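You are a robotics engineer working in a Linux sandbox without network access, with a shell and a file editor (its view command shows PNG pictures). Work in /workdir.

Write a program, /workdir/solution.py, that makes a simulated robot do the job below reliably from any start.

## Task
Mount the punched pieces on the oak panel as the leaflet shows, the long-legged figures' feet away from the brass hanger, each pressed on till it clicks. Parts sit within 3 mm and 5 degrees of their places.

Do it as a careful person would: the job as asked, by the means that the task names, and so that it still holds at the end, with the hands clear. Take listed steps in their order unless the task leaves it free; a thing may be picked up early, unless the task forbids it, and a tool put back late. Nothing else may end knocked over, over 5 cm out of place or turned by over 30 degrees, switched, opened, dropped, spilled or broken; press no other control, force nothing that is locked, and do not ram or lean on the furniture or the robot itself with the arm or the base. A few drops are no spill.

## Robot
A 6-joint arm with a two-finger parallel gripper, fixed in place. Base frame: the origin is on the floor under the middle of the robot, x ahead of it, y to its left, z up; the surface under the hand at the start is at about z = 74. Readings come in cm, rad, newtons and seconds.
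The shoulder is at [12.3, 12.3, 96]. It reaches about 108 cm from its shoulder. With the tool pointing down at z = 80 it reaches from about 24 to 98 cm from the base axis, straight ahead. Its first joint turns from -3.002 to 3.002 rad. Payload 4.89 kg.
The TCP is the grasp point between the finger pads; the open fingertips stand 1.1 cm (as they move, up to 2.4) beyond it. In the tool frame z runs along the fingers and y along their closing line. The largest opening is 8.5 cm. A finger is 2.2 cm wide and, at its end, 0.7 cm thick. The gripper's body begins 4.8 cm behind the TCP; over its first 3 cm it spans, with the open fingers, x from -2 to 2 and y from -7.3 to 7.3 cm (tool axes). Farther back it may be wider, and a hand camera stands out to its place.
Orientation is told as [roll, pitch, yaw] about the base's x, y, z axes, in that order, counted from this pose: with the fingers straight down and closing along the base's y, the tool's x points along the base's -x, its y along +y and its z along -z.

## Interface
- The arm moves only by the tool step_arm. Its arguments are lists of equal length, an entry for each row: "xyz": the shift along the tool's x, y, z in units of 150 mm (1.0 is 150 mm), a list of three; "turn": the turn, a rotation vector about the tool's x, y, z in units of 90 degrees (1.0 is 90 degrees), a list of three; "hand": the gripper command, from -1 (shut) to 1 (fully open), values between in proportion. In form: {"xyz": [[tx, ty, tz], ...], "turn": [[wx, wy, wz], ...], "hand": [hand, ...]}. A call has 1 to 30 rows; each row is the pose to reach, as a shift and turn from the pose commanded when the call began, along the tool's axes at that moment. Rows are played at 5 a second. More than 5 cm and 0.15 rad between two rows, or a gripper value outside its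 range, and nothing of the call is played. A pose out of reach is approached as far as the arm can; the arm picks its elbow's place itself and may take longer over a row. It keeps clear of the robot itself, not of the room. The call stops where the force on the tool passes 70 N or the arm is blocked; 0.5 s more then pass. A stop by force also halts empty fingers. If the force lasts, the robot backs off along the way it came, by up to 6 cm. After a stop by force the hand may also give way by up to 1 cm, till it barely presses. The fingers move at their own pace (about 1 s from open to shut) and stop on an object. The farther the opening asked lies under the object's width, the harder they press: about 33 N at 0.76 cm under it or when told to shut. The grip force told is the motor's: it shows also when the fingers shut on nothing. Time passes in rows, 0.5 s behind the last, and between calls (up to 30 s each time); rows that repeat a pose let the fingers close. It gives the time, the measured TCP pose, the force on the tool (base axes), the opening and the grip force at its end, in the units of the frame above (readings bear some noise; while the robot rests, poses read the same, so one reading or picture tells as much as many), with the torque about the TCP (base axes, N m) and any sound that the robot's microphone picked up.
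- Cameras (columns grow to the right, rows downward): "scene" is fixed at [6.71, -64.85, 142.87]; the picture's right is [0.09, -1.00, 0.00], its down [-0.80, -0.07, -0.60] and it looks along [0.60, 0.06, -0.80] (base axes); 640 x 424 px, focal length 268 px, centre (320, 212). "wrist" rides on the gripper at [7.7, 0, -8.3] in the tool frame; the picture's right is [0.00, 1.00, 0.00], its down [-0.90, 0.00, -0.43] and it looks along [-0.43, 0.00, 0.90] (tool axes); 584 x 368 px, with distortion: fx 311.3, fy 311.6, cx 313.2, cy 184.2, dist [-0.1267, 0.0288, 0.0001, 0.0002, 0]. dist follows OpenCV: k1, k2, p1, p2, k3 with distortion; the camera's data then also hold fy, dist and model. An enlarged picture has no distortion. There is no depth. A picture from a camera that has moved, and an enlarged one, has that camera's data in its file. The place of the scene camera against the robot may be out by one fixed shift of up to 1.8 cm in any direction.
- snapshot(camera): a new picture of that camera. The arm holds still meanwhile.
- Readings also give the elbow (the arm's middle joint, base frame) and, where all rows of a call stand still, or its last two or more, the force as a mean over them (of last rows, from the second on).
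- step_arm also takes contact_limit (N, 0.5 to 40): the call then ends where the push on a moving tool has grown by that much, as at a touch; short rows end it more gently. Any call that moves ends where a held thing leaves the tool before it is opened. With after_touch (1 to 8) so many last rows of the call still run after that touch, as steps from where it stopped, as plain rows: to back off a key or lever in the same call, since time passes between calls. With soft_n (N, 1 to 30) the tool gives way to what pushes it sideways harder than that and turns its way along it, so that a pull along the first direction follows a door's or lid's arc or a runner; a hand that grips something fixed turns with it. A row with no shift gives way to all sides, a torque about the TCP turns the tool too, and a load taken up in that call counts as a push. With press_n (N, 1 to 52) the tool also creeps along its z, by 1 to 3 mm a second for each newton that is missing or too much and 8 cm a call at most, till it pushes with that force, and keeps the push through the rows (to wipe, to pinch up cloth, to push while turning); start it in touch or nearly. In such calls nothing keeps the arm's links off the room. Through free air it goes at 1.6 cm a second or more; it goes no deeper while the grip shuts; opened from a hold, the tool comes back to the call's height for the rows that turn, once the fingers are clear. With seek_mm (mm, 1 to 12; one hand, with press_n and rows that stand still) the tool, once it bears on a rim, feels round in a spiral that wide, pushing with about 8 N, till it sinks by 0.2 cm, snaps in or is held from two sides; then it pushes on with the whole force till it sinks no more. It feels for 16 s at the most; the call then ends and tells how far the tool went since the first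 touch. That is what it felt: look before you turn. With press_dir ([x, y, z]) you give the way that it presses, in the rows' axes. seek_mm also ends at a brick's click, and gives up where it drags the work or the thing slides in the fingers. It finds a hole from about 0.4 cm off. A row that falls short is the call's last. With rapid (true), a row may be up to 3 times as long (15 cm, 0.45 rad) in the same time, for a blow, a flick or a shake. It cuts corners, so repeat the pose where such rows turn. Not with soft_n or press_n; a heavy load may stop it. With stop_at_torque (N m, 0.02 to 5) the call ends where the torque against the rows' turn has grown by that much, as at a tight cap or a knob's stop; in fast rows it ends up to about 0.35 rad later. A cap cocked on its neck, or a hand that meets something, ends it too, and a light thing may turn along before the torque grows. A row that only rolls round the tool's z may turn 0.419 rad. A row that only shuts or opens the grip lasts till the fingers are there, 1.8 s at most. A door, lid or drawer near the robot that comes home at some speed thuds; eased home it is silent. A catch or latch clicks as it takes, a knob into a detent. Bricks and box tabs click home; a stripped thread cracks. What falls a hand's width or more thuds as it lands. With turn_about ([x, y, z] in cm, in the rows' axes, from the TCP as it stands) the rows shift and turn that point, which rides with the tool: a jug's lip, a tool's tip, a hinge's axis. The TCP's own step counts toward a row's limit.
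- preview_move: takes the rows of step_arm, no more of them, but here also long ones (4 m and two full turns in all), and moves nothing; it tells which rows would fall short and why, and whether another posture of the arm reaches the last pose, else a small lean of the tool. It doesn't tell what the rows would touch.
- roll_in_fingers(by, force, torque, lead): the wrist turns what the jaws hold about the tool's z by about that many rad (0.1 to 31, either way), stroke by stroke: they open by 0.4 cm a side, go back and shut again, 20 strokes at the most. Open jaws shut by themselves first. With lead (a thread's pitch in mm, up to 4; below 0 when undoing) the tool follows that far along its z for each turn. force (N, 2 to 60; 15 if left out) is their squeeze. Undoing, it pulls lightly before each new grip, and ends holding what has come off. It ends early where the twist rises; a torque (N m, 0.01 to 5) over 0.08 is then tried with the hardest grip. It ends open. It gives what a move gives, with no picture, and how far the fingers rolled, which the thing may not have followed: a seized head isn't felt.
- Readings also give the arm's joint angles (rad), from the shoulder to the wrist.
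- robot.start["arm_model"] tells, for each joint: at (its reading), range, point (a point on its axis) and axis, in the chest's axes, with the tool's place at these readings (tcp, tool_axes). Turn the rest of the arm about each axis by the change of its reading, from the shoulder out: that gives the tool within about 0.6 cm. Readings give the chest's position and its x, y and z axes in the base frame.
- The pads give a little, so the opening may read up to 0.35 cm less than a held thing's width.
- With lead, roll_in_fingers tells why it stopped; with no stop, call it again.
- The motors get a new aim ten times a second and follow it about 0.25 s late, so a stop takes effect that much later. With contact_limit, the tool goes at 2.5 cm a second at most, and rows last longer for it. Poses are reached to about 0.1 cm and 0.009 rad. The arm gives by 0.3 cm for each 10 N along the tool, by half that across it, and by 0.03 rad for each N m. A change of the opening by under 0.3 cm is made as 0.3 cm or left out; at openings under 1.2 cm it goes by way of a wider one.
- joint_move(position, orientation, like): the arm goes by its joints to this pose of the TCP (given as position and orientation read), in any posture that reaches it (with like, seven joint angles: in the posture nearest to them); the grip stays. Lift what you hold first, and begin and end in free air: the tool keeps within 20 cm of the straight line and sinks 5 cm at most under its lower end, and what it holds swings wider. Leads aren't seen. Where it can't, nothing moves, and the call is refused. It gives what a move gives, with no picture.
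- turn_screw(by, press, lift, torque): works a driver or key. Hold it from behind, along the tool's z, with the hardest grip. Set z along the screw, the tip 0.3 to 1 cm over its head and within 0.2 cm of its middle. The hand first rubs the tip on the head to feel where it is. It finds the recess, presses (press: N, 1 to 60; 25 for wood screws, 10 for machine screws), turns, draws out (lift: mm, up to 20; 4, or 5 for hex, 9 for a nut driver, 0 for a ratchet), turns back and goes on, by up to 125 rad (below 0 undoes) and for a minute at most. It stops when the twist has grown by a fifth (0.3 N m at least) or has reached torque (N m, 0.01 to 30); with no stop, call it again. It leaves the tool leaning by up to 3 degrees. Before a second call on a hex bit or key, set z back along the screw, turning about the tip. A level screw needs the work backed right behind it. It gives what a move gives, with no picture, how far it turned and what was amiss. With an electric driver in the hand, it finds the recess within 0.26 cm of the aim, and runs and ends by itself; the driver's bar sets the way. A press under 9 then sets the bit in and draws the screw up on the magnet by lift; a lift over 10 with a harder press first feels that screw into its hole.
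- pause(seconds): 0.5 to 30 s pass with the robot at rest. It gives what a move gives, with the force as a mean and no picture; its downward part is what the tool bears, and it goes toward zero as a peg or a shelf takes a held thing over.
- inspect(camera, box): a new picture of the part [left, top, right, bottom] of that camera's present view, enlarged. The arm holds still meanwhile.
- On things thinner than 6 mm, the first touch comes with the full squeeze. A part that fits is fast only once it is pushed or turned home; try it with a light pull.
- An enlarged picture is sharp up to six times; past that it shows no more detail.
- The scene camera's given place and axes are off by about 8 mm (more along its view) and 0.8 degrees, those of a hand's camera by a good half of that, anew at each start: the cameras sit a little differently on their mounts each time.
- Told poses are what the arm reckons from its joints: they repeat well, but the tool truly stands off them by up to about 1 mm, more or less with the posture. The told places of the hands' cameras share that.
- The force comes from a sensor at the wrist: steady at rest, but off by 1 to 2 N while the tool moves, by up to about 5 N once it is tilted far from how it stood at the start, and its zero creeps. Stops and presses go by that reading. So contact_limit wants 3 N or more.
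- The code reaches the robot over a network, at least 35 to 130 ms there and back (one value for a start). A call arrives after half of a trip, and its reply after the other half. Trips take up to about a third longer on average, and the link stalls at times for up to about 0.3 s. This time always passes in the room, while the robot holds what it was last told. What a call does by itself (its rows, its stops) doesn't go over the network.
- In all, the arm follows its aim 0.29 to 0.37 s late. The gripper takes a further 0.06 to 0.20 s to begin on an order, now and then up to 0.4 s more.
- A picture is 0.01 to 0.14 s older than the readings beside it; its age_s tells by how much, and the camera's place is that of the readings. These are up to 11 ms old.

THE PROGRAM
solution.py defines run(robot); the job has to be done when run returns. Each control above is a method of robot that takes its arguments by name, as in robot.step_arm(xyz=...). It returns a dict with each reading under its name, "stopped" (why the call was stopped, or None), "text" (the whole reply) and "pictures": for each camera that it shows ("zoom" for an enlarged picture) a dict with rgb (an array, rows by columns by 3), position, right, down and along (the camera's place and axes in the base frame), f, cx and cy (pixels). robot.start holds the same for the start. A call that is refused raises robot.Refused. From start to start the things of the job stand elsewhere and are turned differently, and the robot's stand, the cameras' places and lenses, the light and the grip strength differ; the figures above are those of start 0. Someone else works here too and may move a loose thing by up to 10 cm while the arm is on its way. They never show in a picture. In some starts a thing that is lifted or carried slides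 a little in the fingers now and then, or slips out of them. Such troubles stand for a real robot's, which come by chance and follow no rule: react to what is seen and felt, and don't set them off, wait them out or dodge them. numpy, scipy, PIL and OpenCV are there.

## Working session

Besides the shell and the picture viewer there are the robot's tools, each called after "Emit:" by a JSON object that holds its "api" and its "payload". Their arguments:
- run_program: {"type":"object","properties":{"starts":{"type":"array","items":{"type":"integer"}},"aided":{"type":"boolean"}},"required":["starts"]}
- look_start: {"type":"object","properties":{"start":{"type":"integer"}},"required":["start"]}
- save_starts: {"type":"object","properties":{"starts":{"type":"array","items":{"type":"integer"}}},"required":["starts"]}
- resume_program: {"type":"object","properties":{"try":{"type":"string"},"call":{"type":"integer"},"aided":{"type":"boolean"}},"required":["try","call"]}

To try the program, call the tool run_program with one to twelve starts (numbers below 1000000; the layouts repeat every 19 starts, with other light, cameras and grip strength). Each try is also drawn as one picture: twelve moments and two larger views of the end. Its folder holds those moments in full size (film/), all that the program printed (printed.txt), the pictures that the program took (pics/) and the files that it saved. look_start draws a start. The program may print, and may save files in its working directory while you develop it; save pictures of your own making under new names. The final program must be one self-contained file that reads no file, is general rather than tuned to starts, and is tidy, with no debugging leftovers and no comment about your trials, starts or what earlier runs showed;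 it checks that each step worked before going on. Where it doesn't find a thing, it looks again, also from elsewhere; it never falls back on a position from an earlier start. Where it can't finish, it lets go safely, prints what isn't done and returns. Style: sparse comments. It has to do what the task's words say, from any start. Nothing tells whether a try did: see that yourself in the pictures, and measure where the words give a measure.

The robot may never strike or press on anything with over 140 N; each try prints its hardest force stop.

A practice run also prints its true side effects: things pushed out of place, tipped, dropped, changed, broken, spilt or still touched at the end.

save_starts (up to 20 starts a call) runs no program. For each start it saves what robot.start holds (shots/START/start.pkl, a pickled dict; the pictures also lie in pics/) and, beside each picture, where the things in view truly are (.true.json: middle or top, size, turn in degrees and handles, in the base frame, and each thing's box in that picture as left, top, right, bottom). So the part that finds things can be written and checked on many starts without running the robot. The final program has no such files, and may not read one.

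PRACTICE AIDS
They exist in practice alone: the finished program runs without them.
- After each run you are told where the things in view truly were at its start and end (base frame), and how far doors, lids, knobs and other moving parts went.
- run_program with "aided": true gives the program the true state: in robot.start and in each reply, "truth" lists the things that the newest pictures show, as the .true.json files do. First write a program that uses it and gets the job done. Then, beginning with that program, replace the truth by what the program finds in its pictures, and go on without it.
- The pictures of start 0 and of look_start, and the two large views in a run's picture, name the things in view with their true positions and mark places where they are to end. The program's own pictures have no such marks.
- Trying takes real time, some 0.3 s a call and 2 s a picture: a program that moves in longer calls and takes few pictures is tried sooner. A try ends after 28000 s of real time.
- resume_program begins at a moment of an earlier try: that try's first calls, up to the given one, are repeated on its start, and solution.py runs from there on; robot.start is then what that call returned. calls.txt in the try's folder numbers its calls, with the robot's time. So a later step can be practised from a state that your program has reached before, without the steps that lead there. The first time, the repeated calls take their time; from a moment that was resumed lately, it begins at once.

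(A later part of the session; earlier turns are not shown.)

View /workdir/pics/v.png

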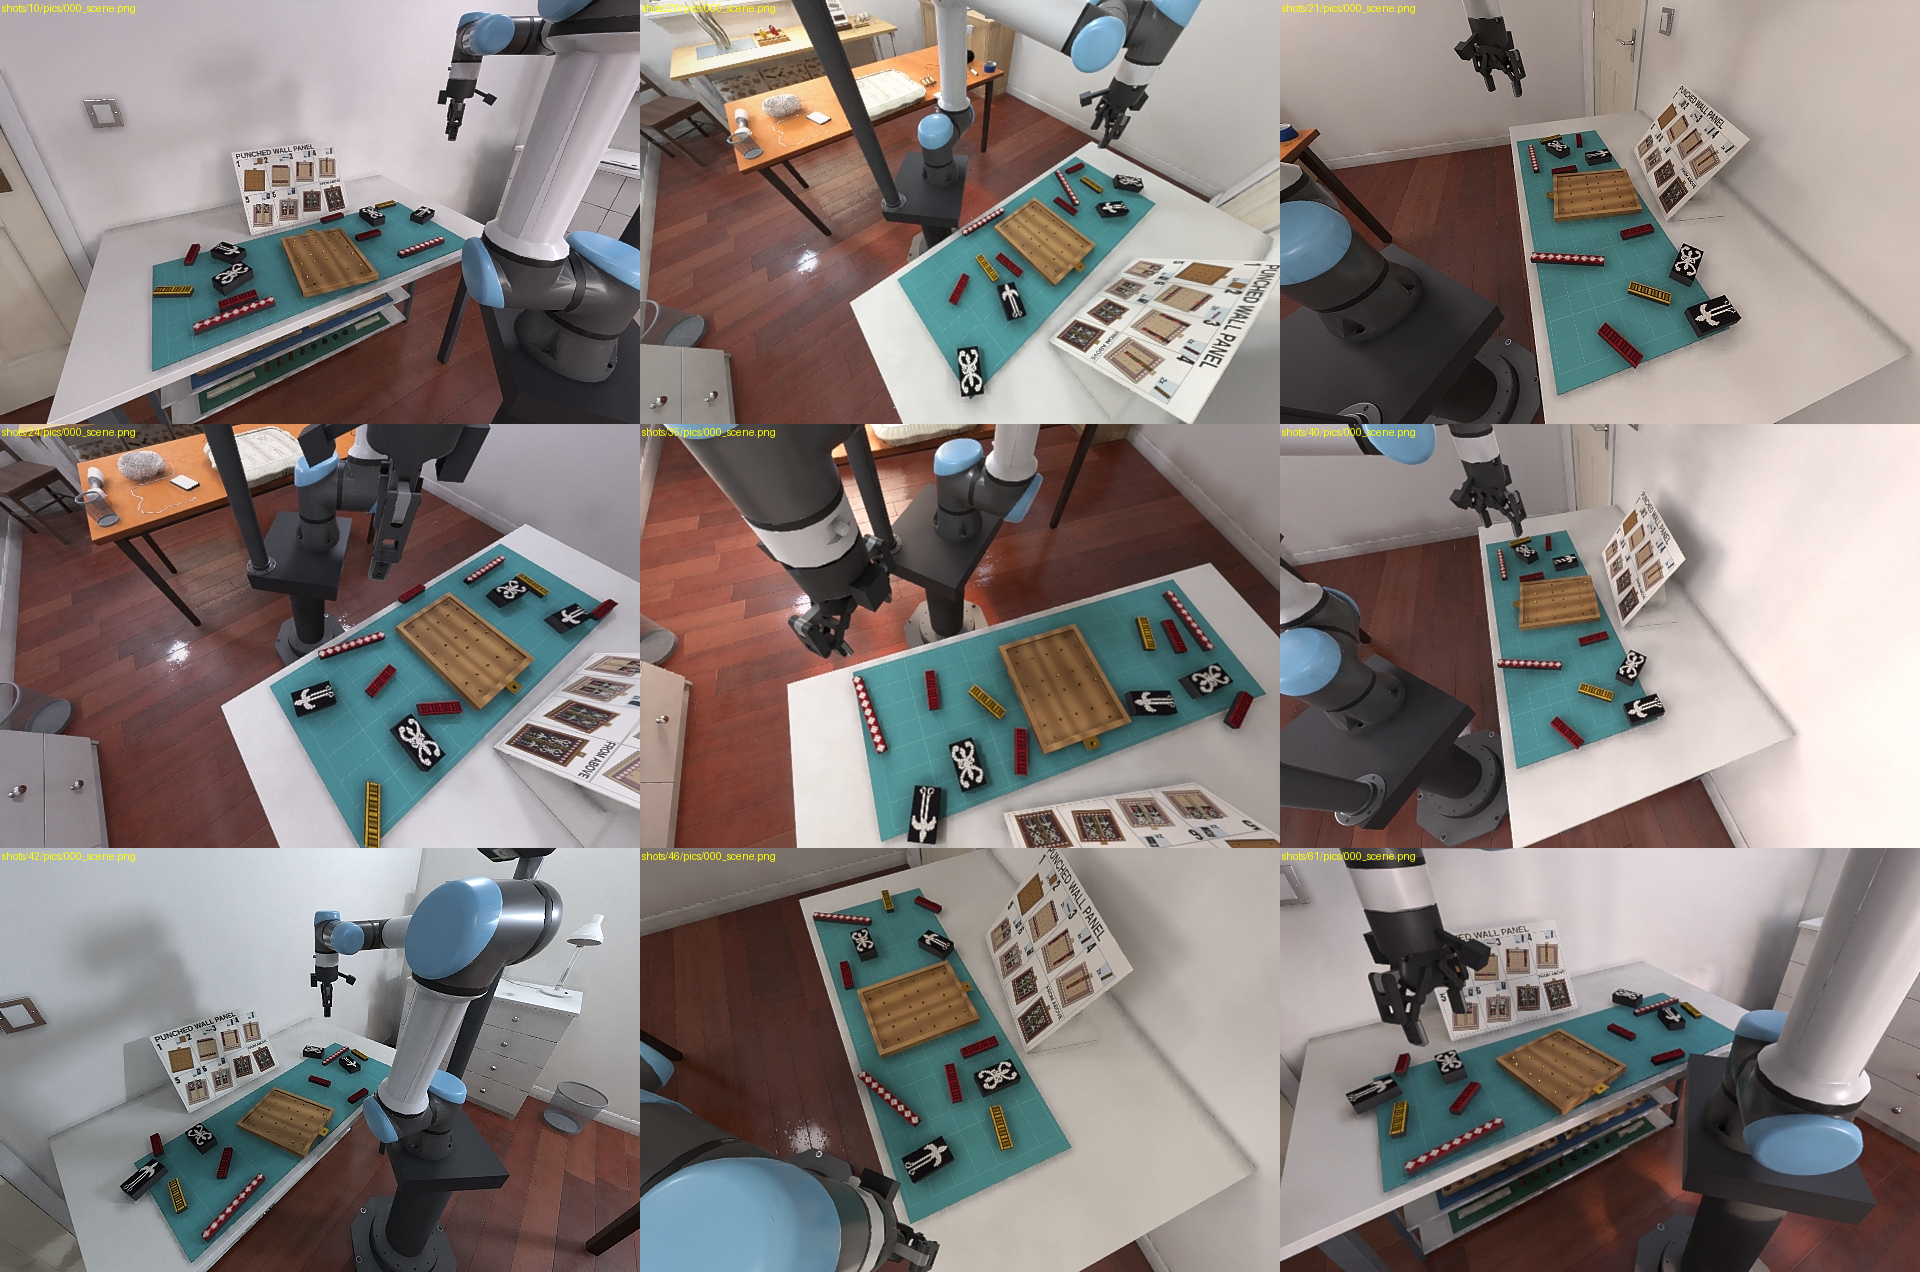

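```bash
cd /workdir && cat build.sh && cat src/a_model.py && cat src/b_vision.py
```

```text
cd /workdir
if [ "$1" = final ]; then cat src/a_model.py src/b_vision.py src/c_arm.py src/d_job.py | grep -v '#D$' > solution.py
else cat src/a_model.py src/b_vision.py src/c_arm.py src/d_job.py $1 src/dev.py > solution.py; fi
python3 -c "import runpy;runpy.run_path('solution.py')"
"""Mounts the twelve punched pieces on the oak panel, in the leaflet's order.

Lengths are in cm, poses are 4 x 4 matrices in the base frame. A piece's frame lies in the middle
of its stitched face, x along it (toward a figure's head). The panel's frame lies in the middle of
its floor, x toward the hanger. The mat's frame lies on its top, x away from the robot.
"""
import itertools

import cv2
import numpy as np
from scipy.optimize import least_squares, minimize
from scipy.spatial.transform import Rotation


# ---------------------------------------------------------------- geometry

def pose(xyz=(0, 0, 0), turn=(0, 0, 0)):
    T = np.eye(4)
    T[:3, :3] = cv2.Rodrigues(np.array(turn, float))[0]
    T[:3, 3] = xyz
    return T


def shift(x=0.0, y=0.0, z=0.0):
    return pose((x, y, z))


def level(xyz, yaw):
    return pose(xyz, (0, 0, yaw))


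def pitched(angle):
    return pose(turn=(0, angle, 0))


def rolled(angle):
    return pose(turn=(angle, 0, 0))


def apply(T, points):
    return np.asarray(points, float) @ T[:3, :3].T + T[:3, 3]


def turn_of(T):
    return Rotation.from_matrix(T[:3, :3]).as_rotvec()


def yaw_of(T):
    return np.arctan2(T[1, 0] - T[0, 1], T[0, 0] + T[1, 1])


def tilt_of(T):
    return np.arccos(np.clip(T[2, 2], -1, 1))


def apart(A, B):
    return np.linalg.norm(A[:2, 3] - B[:2, 3])


def angle_between(A, B):
    return np.arccos(np.clip((np.sum(A[:3, :3] * B[:3, :3]) - 1) / 2, -1, 1))


def wrap(angle):
    return (angle + np.pi) % (2 * np.pi) - np.pi


def ticks(half, step):
    n = int(half / step + 1e-6)
    return np.arange(-n, n + 1) * step


def grid(half_x, half_y, step):
    x, y = np.meshgrid(ticks(half_x, step), ticks(half_y, step))
    return np.dstack([x, y, 0 * x])


def box(xs, ys, zs):
    return np.array(list(itertools.product(xs, ys, zs)), float)


def clearance(points, T, corners):
    """How far each point lies outside the box with these corners in frame T."""
    q = apply(inv(T), points)
    return np.maximum(corners.min(0) - q, q - corners.max(0)).max(-1)


def blur(image, sigma):
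    return cv2.GaussianBlur(np.asarray(image, np.float32), (0, 0), sigma)


inv = np.linalg.inv
HALF_TURN = level((0, 0, 0), np.pi)
DOWN = pitched(np.pi)


# ---------------------------------------------------------------- the kit

STITCH = 0.18
# The figures' stitches: one word of 30 bits for each row, from the foot end to the head end.
HORNED_ROWS = """0 0 0 80 f003e0 1f003f0 3f803f0 7f803f8 7f003f8 fe080dc e01c01c 1c01c01c 1c01e01c
1c03e018 1c03e038 1e03e078 f03e0f0 783e1e0 3c1e3c0 1f9cf80 ffff00 7ffe00 1ff800 1e780 bffc0 3ff9e0
dffe60 e7f9a0 dff6e0 f1e340 67ffe0 7fffe0 7fffe0 fc41f0 1f0e078 3e0f03c 3c0f03c 780f01e 701f81e
601f80e e01f81e e00f01e e00f01c e0073fc 7f063f8 7f007f8 7f807f0 3f007f0 1f003e0 400000 0 0 0"""
LEGGED_ROWS = """0 c1e00 163100 222100 622100 222300 3a2e00 62800 62800 63800""" + " 63000" * 18 + """
63018 6023018 6033018 703f03c f03f07c 783f0fc 7c3f9f8 7fffff8 7fffff8 3fffff8 1fffff0 ffffe0 3ff700
f000 1f800 1f800 1f800 1f800 1f800 1f000 1f000 e000 e000 4000 0"""


def figure_stitches(rows):
    return np.array([[int(word, 16) >> (29 - bit) & 1 for word in rows.split()] for bit in range(30)])


def ladder_stitches():
    stitches = np.ones((14, 53))
    stitches[3:11, np.isin(np.arange(53) % 13, (2, 3, 6, 7, 10, 11))] = 0
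    stitches[[2, 11]] = 0
    return stitches


def border_stitches():
    across, along = np.mgrid[:12, :105]
    return abs((along + 2) % 12 - 6) + abs(across - 5.5) > 5


class Kind:
    """A sort of piece: its size, its yarn's pattern and its places on the panel."""

    def __init__(self, name, size, yarn, contrast, stitches, places, place_yaw=0.0, peg=3.0, grip_depth=0.9):
        self.name, self.yarn, self.contrast, self.peg, self.grip_depth = name, yarn, contrast, peg, grip_depth
        self.length, self.width, self.height = size
        self.middle = shift(z=-self.height / 2)
        self.stitches = np.float32(stitches)
        self.directed = yarn == "white"
        self.places = [level((x, y, self.height), place_yaw) for x, y in places]

    def pattern(self, points):
        fine = blur(np.kron(self.stitches, np.ones((6, 6))), 1)
        at = np.float32(points[..., :2] / (STITCH / 6) + (np.array(fine.shape[::-1]) - 1) / 2)
        return cv2.remap(fine, at, None, cv2.INTER_LINEAR)

    def shade(self, rgb):
        """Brightness, scaled so that the yarn stands out by about one, and capped against glare."""
        return np.minimum(rgb @ np.float32((0.3, 0.59, 0.11)) / self.contrast, 2.8)

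    def face(self, step, margin=-0.22):
        return grid(self.length / 2 + margin, self.width / 2 + margin, step)

    def corners(self, margin=0.0):
        x, y = self.length / 2 + margin, self.width / 2 + margin
        return box((-x, x), (-y, y), (-self.height, 0))

    def side(self, quarter):
        """One of the four long sides: its frame, its width and the depth behind it."""
        width, depth = (self.height, self.width) if quarter % 2 else (self.width, self.height)
        return self.middle @ rolled(quarter * np.pi / 2) @ shift(z=depth / 2), width, depth

    def span(self, hold):
        return self.width if abs(hold[1, 1]) > 0.7 else self.height

    def hold(self, quarter, flip, offset=0.0, pitch=0.0, roll=0.0, skew=0.0, short=0.0):
        """A grasp over one side: the tool's pose in the piece's frame, and the opening to come with."""
        frame, width, height = self.side(quarter)
        opening = width + (1.4 if quarter else 0.8) + 2.5 * abs(skew) + 0.4 * abs(roll)
        dip = 1.1 * abs(np.sin(pitch)) + (opening / 2 + 0.7) * abs(np.sin(roll))
        depth = min(self.grip_depth + dip, height - (0 if roll else 0.25) - dip) - short
        return (frame @ level((0, 0, -depth), flip) @ level((-offset, 0, 0), skew) @ rolled(roll) @ pitched(pitch)
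                @ DOWN @ shift(z=-fingertip(width))), opening


class Piece:
    """A loose piece, as last seen."""

    def __init__(self, kind, T, quality):
        self.kind, self.pose, self.quality = kind, T, quality


ROWS = (4.825, -4.825)
KINDS = [
    Kind("diamond border", (18.75, 2.15, 1.8), "red", -130, border_stitches(),
         [(10.8, 0), (-10.8, 0)], np.pi / 2, peg=7.0),
    Kind("red ladder strip", (9.45, 2.5, 1.8), "red", 25, ladder_stitches(),
         [(x, y) for x in ROWS for y in (8.15, -8.15)]),
    Kind("yellow ladder strip", (9.45, 2.5, 1.8), "yellow", 90, ladder_stitches(),
         [(x, 0) for x in ROWS]),
    Kind("horned figure block", (9.45, 5.35, 3.4), "white", 160, figure_stitches(HORNED_ROWS),
         [(ROWS[0], 4.075), (ROWS[0], -4.075)], grip_depth=1.3),
    Kind("long-legged figure block", (9.45, 5.35, 3.0), "white", 160, figure_stitches(LEGGED_ROWS),
         [(ROWS[1], 4.075), (ROWS[1], -4.075)], grip_depth=1.0),
]
PEGS = np.array([apply(place, (side * kind.peg, 0, 0.28 - kind.height))
                 for kind in KINDS for place in kind.places for side in (-1, 1)])
PANEL_HALF = np.array([13.4, 10.9])
PANEL_FLOOR, RIM_HEIGHT, RIM_WIDTH = 1.6, 0.7, 1.3
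MAT_HALF = np.array([18.5, 48.0])
MAT_TOP, MAT_THICKNESS = 74.6, 0.6


# ---------------------------------------------------------------- the hand

CAMERA, SIGHT = np.array([7.7, 0.0, -8.3]), np.array([-0.43, 0.0, 0.903])


def fingertip(gap):
    """How far the fingertips stand beyond the TCP."""
    return np.interp(gap, (0, 2.3, 3.6, 5.4, 6.6, 8.5), (2.34, 2.38, 2.28, 1.99, 1.71, 1.1))


def hand_boxes(gap):
    tip, y = fingertip(gap), gap / 2 - 0.03
    pad = box((-1.15, 1.15), (y, y + 0.8), (tip - 4, tip + 0.05))
    back = box((-0.8, 0.8), (y, y + 1.5), (tip - 4, tip - 0.3))
    knuckle = box((-1.5, 1.5), (y, y + 2.0), (tip - 7, tip - 3.1))
    link = np.vstack([box((-0.9, 0.9), (y + 1, y + 3.9), (tip - 3.4,)), box((-1.2, 1.2), (3, 7.6), (-6,))])
    return [part * (1, side, 1) for part in (pad, back, knuckle, link) for side in (-1, 1)]


def hand_outline(gap):
    """Outermost points of the fingers, the gripper's body, the camera and the wrist."""
    tip, y = fingertip(gap), gap / 2
    return np.vstack([box((-1.1, 0, 1.1), (-y - 0.7, y + 0.7), (tip,)),
                      box((-0.7, 0.7), (-y - 1.4, y + 1.4), (tip - 1,)),
                      box((-1, 1), (-y - 3.8, y + 3.8), (tip - 3.6,)),
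                      box((-2, 2), (-7, 7), (-5,)), box((-4, 4), (-4, 4), (-8,)),
                      box((6.5, 10), (-2.5, 2.5), (-7,)), box((-7, 7), (-7, 7), (-22,))])


# ---------------------------------------------------------------- seeing

class View:
    """A picture with its camera's pose; mount corrects the told pose."""

    def __init__(self, picture, mount=np.eye(4)):
        self.picture = picture
        self.rgb = np.float32(picture["rgb"])
        axes = np.array([picture["right"], picture["down"], picture["along"]], float).T
        self.told = pose(picture["position"], Rotation.from_matrix(axes).as_rotvec())
        self.camera = self.told @ mount
        self.clear = np.zeros(self.rgb.shape[:2], np.uint8)
        self.clear[2:-2, 2:-2] = 1

    def project(self, points):
        p = self.picture
        q = apply(inv(self.camera), points)
        depth = np.maximum(q[..., 2], 0.2 * np.linalg.norm(q, axis=-1))
        x, y = q[..., 0] / depth, q[..., 1] / depth
        k1, k2, p1, p2, k3 = p.get("dist", np.zeros(5))
        r = x * x + y * y
        s = np.maximum(1 + r * (k1 + r * (k2 + r * k3)), 0.5)
        u = (x * s + 2 * p1 * x * y + p2 * (r + 2 * x * x)) * p["f"] + p["cx"] - 0.5
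        v = (y * s + p1 * (r + 2 * y * y) + 2 * p2 * x * y) * p.get("fy", p["f"]) + p["cy"] - 0.5
        return np.float32(np.clip(np.stack([u, v], -1), -9000, 9000))

    def cover(self, corners):
        cv2.fillConvexPoly(self.clear, cv2.convexHull(np.int32(self.project(corners).round())), 0)

    def sample(self, points):
        """Colours at a 2-D array of points, and whether each one is in sight."""
        at = self.project(points)
        return cv2.remap(self.rgb, at, None, cv2.INTER_LINEAR), cv2.remap(self.clear, at, None, cv2.INTER_NEAREST) > 0


def yarn_strength(rgb, yarn):
    r, g, b = np.moveaxis(rgb, -1, 0)
    if yarn == "red":
        return np.maximum(r - 1.7 * np.maximum(g, b), 0) / 70
    if yarn == "yellow":
        return np.maximum(np.minimum(r, g) - 1.8 * b, 0) / 60
    return np.maximum(2 * rgb.min(-1) - rgb.max(-1), 0) / 170


def is_teal(rgb):
    r, g, b = np.moveaxis(rgb, -1, 0)
    return (g > 1.25 * r + 3) & (b > 1.2 * r + 3) & (b < 1.22 * g)


def is_oak(rgb):
    r, g, b = np.moveaxis(rgb, -1, 0)
    return (r > 1.1 * g) & (r < 1.65 * g) & (g > 1.2 * b) & (g < 2.4 * b) & (r > 50)


def peaks(image, seen, template, turns, count, floor):
    """The best matches of a turning template: (score, offset from the middle in px, angle)."""
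    size = int(np.hypot(*template.shape)) | 1
    middle = (np.array(template.shape[::-1]) - 1) / 2
    image = np.float32(np.where(seen, image, template.mean()))
    best, angles = np.full(image.shape, -1.0), np.zeros(image.shape)
    for angle in turns:
        R = level((0, 0, 0), angle)[:2, :2]
        warp = np.c_[R, size // 2 - R @ middle]
        mask = cv2.warpAffine(np.ones_like(template), warp, (size, size), flags=cv2.INTER_NEAREST)
        kernel = cv2.warpAffine(template, warp, (size, size), borderMode=cv2.BORDER_REPLICATE)
        mask /= mask.sum()
        kernel -= (kernel * mask).sum()
        kernel *= mask / np.sqrt((kernel ** 2 * mask).sum())
        match, mean, square = (cv2.filter2D(a, -1, k, borderType=cv2.BORDER_CONSTANT)
                               for a, k in ((image, kernel), (image, mask), (image ** 2, mask)))
        score = match / np.sqrt(np.maximum(square - mean ** 2, 0) + 0.01)
        angles[score > best] = angle
        best = np.maximum(best, score)
    found = []
    while len(found) < count and best.max() > floor:
        row, col = np.unravel_index(best.argmax(), best.shape)
        found.append((best[row, col], np.array([col, row]) - np.array(best.shape[::-1]) // 2, angles[row, col]))
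        spot = ((float(col), float(row)), (1.3 * template.shape[1], 1.0 * template.shape[0]),
                np.degrees(angles[row, col]))
        cv2.fillConvexPoly(best, np.int32(cv2.boxPoints(spot)), -1)
    return found


def snap_piece(view, kind, guesses, reach):
    """Of several rough poses, each slid within reach, the one that shows the pattern best."""
    step = 0.12
    template = blur(kind.pattern(kind.face(step)), 1.0)
    template -= template.mean()
    ones = np.ones_like(template)
    area = grid(kind.length / 2 + reach[0], kind.width / 2 + reach[1], step)
    best = (-1.0, guesses[0])
    for guess in guesses:
        rgb, seen = view.sample(apply(guess, area))
        seen = np.float32(seen)
        image = blur(kind.shade(rgb) * seen, 0.5) / (blur(seen, 0.5) + 1e-3) * seen
        n, t, i, ii, it = (cv2.matchTemplate(a, k, cv2.TM_CCORR) for a, k in (
            (seen, ones), (seen, template), (image, ones), (image ** 2, ones), (image, template)))
        n = np.maximum(n, 1)
        score = (it - i * t / n) / np.sqrt((np.maximum(ii - i * i / n, 0) + 0.01 * n) * (template ** 2).sum())
        row, col = np.unravel_index(score.argmax(), score.shape)
        if score[row, col] > best[0]:
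            x, y = (np.array([col, row]) - np.array(score.shape[::-1]) // 2) * step
            best = (score[row, col], guess @ shift(x, y))
    return best


def fit_piece(view, kind, guess):
    """Aligns the pattern in all six freedoms: (pose, correlation, share of the face in sight)."""
    step = 0.06
    face = kind.face(step)
    pattern = kind.pattern(face)
    x, y = face[..., 0], face[..., 1]
    T, match, share = guess, 0.0, 0.0
    for sigma in (2.5, 2.5, 2.0, 2.0) + (1.5,) * 6:
        rgb, seen = view.sample(apply(T, face))
        share = seen.mean()
        eye = apply(inv(T), view.camera[:3, 3])
        if share < 0.3 or eye[2] < 3:
            return guess, 0.0, share
        norm = blur(seen, sigma) + 1e-4
        softness = 0.6 * np.linalg.norm(eye) / view.picture["f"] / step
        image = blur(kind.shade(rgb) * seen, sigma) / norm
        model = blur(blur(pattern, softness) * seen, sigma) / norm
        use = seen & (norm > 0.8)
        gy, gx = np.gradient(model, step)
        gz = (gx * (x - eye[0]) + gy * (y - eye[1])) / eye[2]
        light = np.stack([model, model * x, model * y, 1 + 0 * x, x, y], -1)
        gain = np.linalg.lstsq(light[use], image[use], rcond=None)[0]
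        if gain[0] < 0.1:
            return guess, 0.0, share
        expected = light @ gain
        if np.linalg.norm(eye) < 21:
            # So near, the hand's shadow lies on the piece.
            image /= np.clip(blur(abs(image) * use, 7) / (blur(abs(expected) * use, 7) + 1e-6), 0.65, 1.4)
        error = (image - expected)[use] / gain[0]
        match = 1 / np.sqrt(1 + error.var() / model[use].var())
        J = np.dstack([-np.stack([gx, gy, gz, gz * y, -gz * x, gy * x - gx * y], -1), light])[use]
        weighted = J.T / (1 + (error / 0.25) ** 2)
        damping = np.diag([1, 1, 1, 20, 20, 20] + [1e-3] * 6)
        change = np.linalg.solve(weighted @ J + damping, weighted @ error)
        T = T @ pose(change[:3], change[3:6])
    if np.average(yarn_strength(rgb, kind.yarn), weights=pattern * seen + 1e-9) < 0.25:
        match = 0.0
    return T, match, share


def track_piece(view, kind, guesses, reach):
    score, T = snap_piece(view, kind, guesses, reach)
    return fit_piece(view, kind, T) if score > 0.33 else (T, 0.0, 0.0)


def track_either_way(view, kind, guesses, reach):
    ways = (np.eye(4), HALF_TURN) if kind.directed else (np.eye(4),)
    return max((track_piece(view, kind, [T @ way for T in guesses], reach) for way in ways), key=lambda fit: fit[1])


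def find_pieces(view, kind, centre, radius, ground):
    """The pieces of a kind that lie face up around centre: [(pose, quality)]."""
    step = 0.3
    plane = shift(centre[0], centre[1], ground + kind.height + 0.5)
    half = radius + kind.length / 2
    rgb, seen = view.sample(apply(plane, grid(step * int(half / step), step * int(half / step), step / 3)))
    image = blur(yarn_strength(rgb, kind.yarn) * seen, 3)[::3, ::3]
    outline = kind.face(step, 0.0 if kind.directed else 0.7)[-1, -1]
    template = blur(kind.pattern(grid(outline[0], outline[1], step / 3)), 3)[::3, ::3]
    turns = np.arange(0, 2 * np.pi if kind.directed else np.pi, 1.1 / kind.length)
    eye = view.camera[:3, 3]
    found = []
    for _, offset, angle in peaks(image, seen[::3, ::3], template, turns, len(kind.places) + 4, 0.5):
        spot = apply(plane, (*(offset * step), 0))
        rise = (eye - spot) / (eye - spot)[2]
        guesses = [level(spot + rise * z, angle + skew / kind.length) @ pitched(slope)
                   for z in (-0.5, 1.2, 2.9) for slope in ticks(0.21, 0.07) for skew in (-0.7, 0, 0.7)]
        T, match, share = track_either_way(view, kind, guesses, (2.5, 0.8))
        if match > 0.88 and share > 0.6 and tilt_of(T) < 0.9 and -2 < T[2, 3] - ground - kind.height < 7:
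            found.append((T, match * share))
    return found


def stray_mask(view, kind):
    """Where the uncovered part of the picture shows black felt or this kind's yarn."""
    rgb = blur(view.rgb, 0.6)
    green = rgb[is_teal(rgb), 1]
    light = np.median(green) if len(green) > 5000 else 150
    r, g, b = np.moveaxis(rgb, -1, 0)
    felt = (g < 0.6 * light) & (g < 1.25 * r + 2) & (r < 1.3 * b + 4)
    if not kind.directed:
        felt |= yarn_strength(rgb, kind.yarn) > 0.4
    felt = cv2.morphologyEx(np.uint8(felt), cv2.MORPH_CLOSE, np.ones((5, 5))) & view.clear
    outlines = cv2.findContours(felt, cv2.RETR_EXTERNAL, cv2.CHAIN_APPROX_SIMPLE)[0]
    filled = cv2.fillPoly(felt.copy(), outlines, 1) & ~is_oak(rgb) | felt
    return cv2.morphologyEx(filled & view.clear, cv2.MORPH_OPEN, np.ones((5, 5)))


def find_strays(view, kind, mat):
    """Rough poses of the middles of dark things on or near the mat that may be such a piece."""
    step = 0.25
    area = apply(mat @ shift(z=kind.width / 2), grid(*(MAT_HALF + 9), step))
    mask = cv2.remap(stray_mask(view, kind), view.project(area), None, cv2.INTER_NEAREST)
    count, labels = cv2.connectedComponents(cv2.morphologyEx(mask, cv2.MORPH_OPEN, np.ones((4, 4))))
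    strays = []
    for points in (area[labels == label] for label in range(1, count)):
        if 0.25 < len(points) * step ** 2 / (kind.length * kind.height) < 5:
            centre, size, angle = cv2.minAreaRect(np.float32(points[:, :2]))
            strays.append(level((*centre, points[0, 2]), np.radians(angle + 90 * (size[0] < size[1]))))
    return strays


def fit_outline(views, kind, guesses, spread):
    """The pose, near one of the guesses, in which the piece fills its outlines in the views; or None."""
    masks = [stray_mask(view, kind) for view in views]
    layers = [np.float32(np.dstack([mask, view.clear - mask, 1 + 0 * mask])) for mask, view in zip(masks, views)]
    sums = [layer.cumsum(1) - layer / 2 for layer in layers]

    def enclosed(T, corners):
        """Pixels of felt, of background and in all within a box's outlines."""
        total = np.zeros(3)
        for view, table in zip(views, sums):
            hull = cv2.convexHull(view.project(apply(T, corners)))
            edges = np.roll(hull, -1, 0) - hull
            at = np.float32(hull + edges * np.linspace(0.01, 0.99, 50)[:, None])
            total += abs(edges[:, 0, 1] @ cv2.remap(table, at, None, cv2.INTER_LINEAR, None, cv2.BORDER_REPLICATE).mean(1))
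        return total

    def refine(guess):
        def moved(v):
            v = v * spread
            return shift(*centre + v[:3]) @ pose(turn=v[3:]) @ shift(*-centre) @ guess

        def cost(v):
            felt, background, _ = enclosed(moved(v), corners)
            return background - felt + 5 * v @ v

        centre = (guess @ kind.middle)[:3, 3]
        v = np.zeros(6)
        for size in (1.0, -0.5, 0.2):
            v = minimize(cost, v, method="Nelder-Mead",
                         options={"initial_simplex": v + size * np.eye(7, 6), "xatol": 0.02, "fatol": 1}).x
        return cost(v), moved(v)

    outward = np.sign(kind.corners() - kind.corners().mean(0))
    corners = kind.corners() + 0.05 * outward
    T = min(map(refine, guesses), key=lambda fit: fit[0])[1]
    # Outlines tell the roll only roughly: a piece that seems to lie nearly flat is taken to do so.
    roll = wrap(4 * np.arctan2(T[2, 1], T[2, 2])) / 4
    if abs(roll) < 0.25 and abs(T[2, 0]) < 0.8:
        T = T @ kind.middle @ rolled(-roll) @ inv(kind.middle)
    inside = enclosed(T, corners)
    around = enclosed(T, corners + 0.6 * outward) - inside
    print("outline", fmt(T @ kind.middle), inside / inside[2], around / around[2])  #D
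    fits = inside[0] > 0.4 * inside[2] and inside[1] < 0.2 * inside[0] and around[0] < 0.25 * around[2]
    return T if fits else None


def face_about(views, kind, T):
    """Of the two poses with the same outline, the one whose face is where the yarn shows."""
    def evidence(P):
        face = kind.face(0.1)
        total = 0.0
        for view in views:
            eye = apply(inv(P), view.camera[:3, 3])
            rgb, seen = view.sample(apply(P, face))
            yarn = yarn_strength(rgb, kind.yarn) > (0.55 if kind.directed else 0.2)
            total += max(0, eye[2] / np.linalg.norm(eye) - 0.1) * np.mean((yarn - 0.06) * seen)
        print("evidence", total)  #D
        return total
    return max((T, T @ kind.side(2)[0]), key=evidence)


def find_mat(views):
    """The mat's frame from all the teal that the views show, or None."""
    step = 0.5
    area = apply(shift(z=MAT_TOP), grid(140, 140, step))
    teal = np.zeros(area.shape[:2], np.uint8)
    for view in views:
        rgb, seen = view.sample(area)
        teal |= is_teal(rgb) & seen
    teal = cv2.morphologyEx(teal, cv2.MORPH_OPEN, np.ones((3, 3)))
    count, labels, stats, centres = cv2.connectedComponentsWithStats(teal)
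    if count < 2:
        return None
    sizes = stats[:, cv2.CC_STAT_AREA] * step ** 2
    largest = 1 + sizes[1:].argmax()
    parts = [k for k in range(1, count)
             if sizes[k] > 150 and np.linalg.norm(centres[k] - centres[largest]) * step < 80]
    if not parts:
        return None
    centre, size, angle = cv2.minAreaRect(np.float32(area[np.isin(labels, parts)][:, :2]))
    mat = level((*centre, MAT_TOP), np.radians(angle + (90 if size[0] > size[1] else 0)))
    return mat if mat[:2, 0] @ mat[:2, 3] > 0 else mat @ HALF_TURN


def find_panel(view, centre, radius, ground):
    """The panel's rough pose, either way round, from its oak rim; or None."""
    step = 0.5
    plane = shift(centre[0], centre[1], ground + PANEL_FLOOR + RIM_HEIGHT)
    rgb, seen = view.sample(apply(plane, grid(radius + 18, radius + 18, step)))
    outside = (abs(grid(*(PANEL_HALF + 2.5), step)[..., :2]) - PANEL_HALF).max(-1)
    template = blur(np.where(outside > 0, 0, np.where(outside > -RIM_WIDTH, 1, 0.5)), 1)
    image = blur(np.where(is_oak(rgb), 1, np.where(is_teal(rgb), 0, 0.3)), 1)
    for _, offset, angle in peaks(image, seen, template, np.arange(0, np.pi, 0.04), 1, 0.45):
        return plane @ level((*(offset * step), -RIM_HEIGHT), angle)
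    return None


def hanger_side(view, panel):
    """Above zero if the brass hanger shows at the panel's +x end, below zero if at the other."""
    def brass(end):
        shares = []
        for z in (-1.4, -0.7, 0.0):
            rgb, seen = view.sample(apply(end @ shift(PANEL_HALF[0] + 1.3, 0, z), grid(0.9, 1.4, 0.1)))
            shares.append(np.mean((yarn_strength(rgb, "yellow") > 0.2) & seen))
        return max(shares)
    return brass(panel) - brass(panel @ HALF_TURN)


def panel_marks(view, panel, mounted, reach):
    """Sightings of mounted pieces, pegs and outline: rows of (ray, point and direction of a line)."""
    marks = []
    to_camera = inv(view.camera) @ panel

    def note(found, point, direction):
        ray = apply(to_camera, found)
        marks.append(np.r_[ray / np.linalg.norm(ray), point, direction])

    clear = view.clear.copy()
    for kind, place in sorted(mounted, key=lambda piece: -piece[0].height):
        T, match, share = track_piece(view, kind, [panel @ place], (reach, reach))
        if match > 0.85 and share > 0.45:
            for point in ((-2, 0, 0), (2, 0, 0)):
                for direction in ((1, 0, 0), (0, 1, 0)):
                    note(apply(inv(panel) @ T, point), apply(place, point), direction)
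        view.cover(apply(panel @ place, kind.corners()))

    patch = grid(reach + 0.35, reach + 0.35, 0.04)
    for peg in PEGS:
        rgb, seen = view.sample(apply(panel, peg + patch))
        rgb = blur(rgb, 1.2)
        if seen.all() and is_oak(rgb).mean() > 0.6:
            blue = rgb[..., 2] / (rgb[..., 0] + 5)
            brass = np.clip((np.median(blue) - blue - 0.06) / 0.08, 0, 1) * (rgb[..., 0] < 2.2 * rgb[..., 1])
            core = patch.reshape(-1, 3)[blur(brass, 4).argmax()]
            brass *= np.linalg.norm(patch - core, axis=-1) < 0.55
            if 0.08 < brass.sum() * 0.04 ** 2 < 0.6:
                found = peg + np.average(patch.reshape(-1, 3), 0, brass.ravel())
                note(found, peg, (1, 0, 0))
                note(found, peg, (0, 1, 0))

    eye = apply(inv(panel), view.camera[:3, 3])
    across = grid(reach + 0.3, 0.3, 0.04)
    for axis, side in itertools.product((0, 1), (-1, 1)):
        out, along = np.eye(3)[axis] * side, np.eye(3)[1 - axis]
        z = RIM_HEIGHT if eye @ out < PANEL_HALF[axis] else -PANEL_FLOOR
        for s in ticks(PANEL_HALF[1 - axis] - 0.8, 1.25):
            if axis == 0 and abs(s) < 3:
                continue
            point = out * PANEL_HALF[axis] + along * s + (0, 0, z)
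            rgb, seen = view.sample(apply(panel, point + across[..., :1] * out + across[..., 1:2] * along))
            line = blur(rgb, 1.0).mean(0)
            fall = -np.gradient(line[:, 0] - line[:, 2])
            k = 6 + fall[6:-6].argmax()
            if seen.all() and is_oak(line[k - 6]) and is_teal(line[k + 6]) and fall[k] > 0:
                weight = np.maximum(fall[k - 5:k + 6] - 0.5 * fall[k], 0)
                note(point + out * np.average(across[0, k - 5:k + 6, 0], weights=weight), point, along)
    view.clear = clear
    return np.reshape(marks, (-1, 9))


def mark_errors(marks, camera, panel):
    """How far each sighting passes from its line, in cm."""
    T = inv(panel) @ camera
    normal = np.cross(marks[:, :3] @ T[:3, :3].T, marks[:, 6:])
    return ((marks[:, 3:6] - T[:3, 3]) * normal).sum(1) / np.linalg.norm(normal, axis=1)


def fit_panel(views, panel, mounted, mount, reaches, calibrate=False):
    """Refines the panel's pose and, to calibrate, the camera's mount: (panel, mount, support)."""
    spread = np.array([2, 2, 0.3, 0.3, 0.003, 0.003] + [0.5] * 3 + [0.01] * 3 if calibrate else [2, 2, 0.02, 0.3])
    support = 0
    for reach in reaches:
        marks = [panel_marks(view, panel, mounted, reach) for view in views]

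        def unpack(v):
            v = np.r_[v * spread, np.zeros(12 - len(v))]
            return panel @ pose(v[:3], (v[4], v[5], v[3])), mount @ pose(v[6:9], v[9:])

        def errors(v):
            T, M = unpack(v)
            return np.concatenate([mark_errors(m, view.told @ M, T) / 0.04 for m, view in zip(marks, views)] + [v])

        best = least_squares(errors, 0 * spread, loss="soft_l1").x
        panel, mount = unpack(least_squares(errors, best, loss="cauchy").x)
        for view in views:
            view.camera = view.told @ mount
        good = [m[abs(mark_errors(m, view.camera, panel)) < 0.15] for m, view in zip(marks, views)]
        support = min(g[:, 6:8].sum(0).min() * (len(g) > 0.6 * len(m)) for g, m in zip(good, marks))
    return panel, mount, support
```

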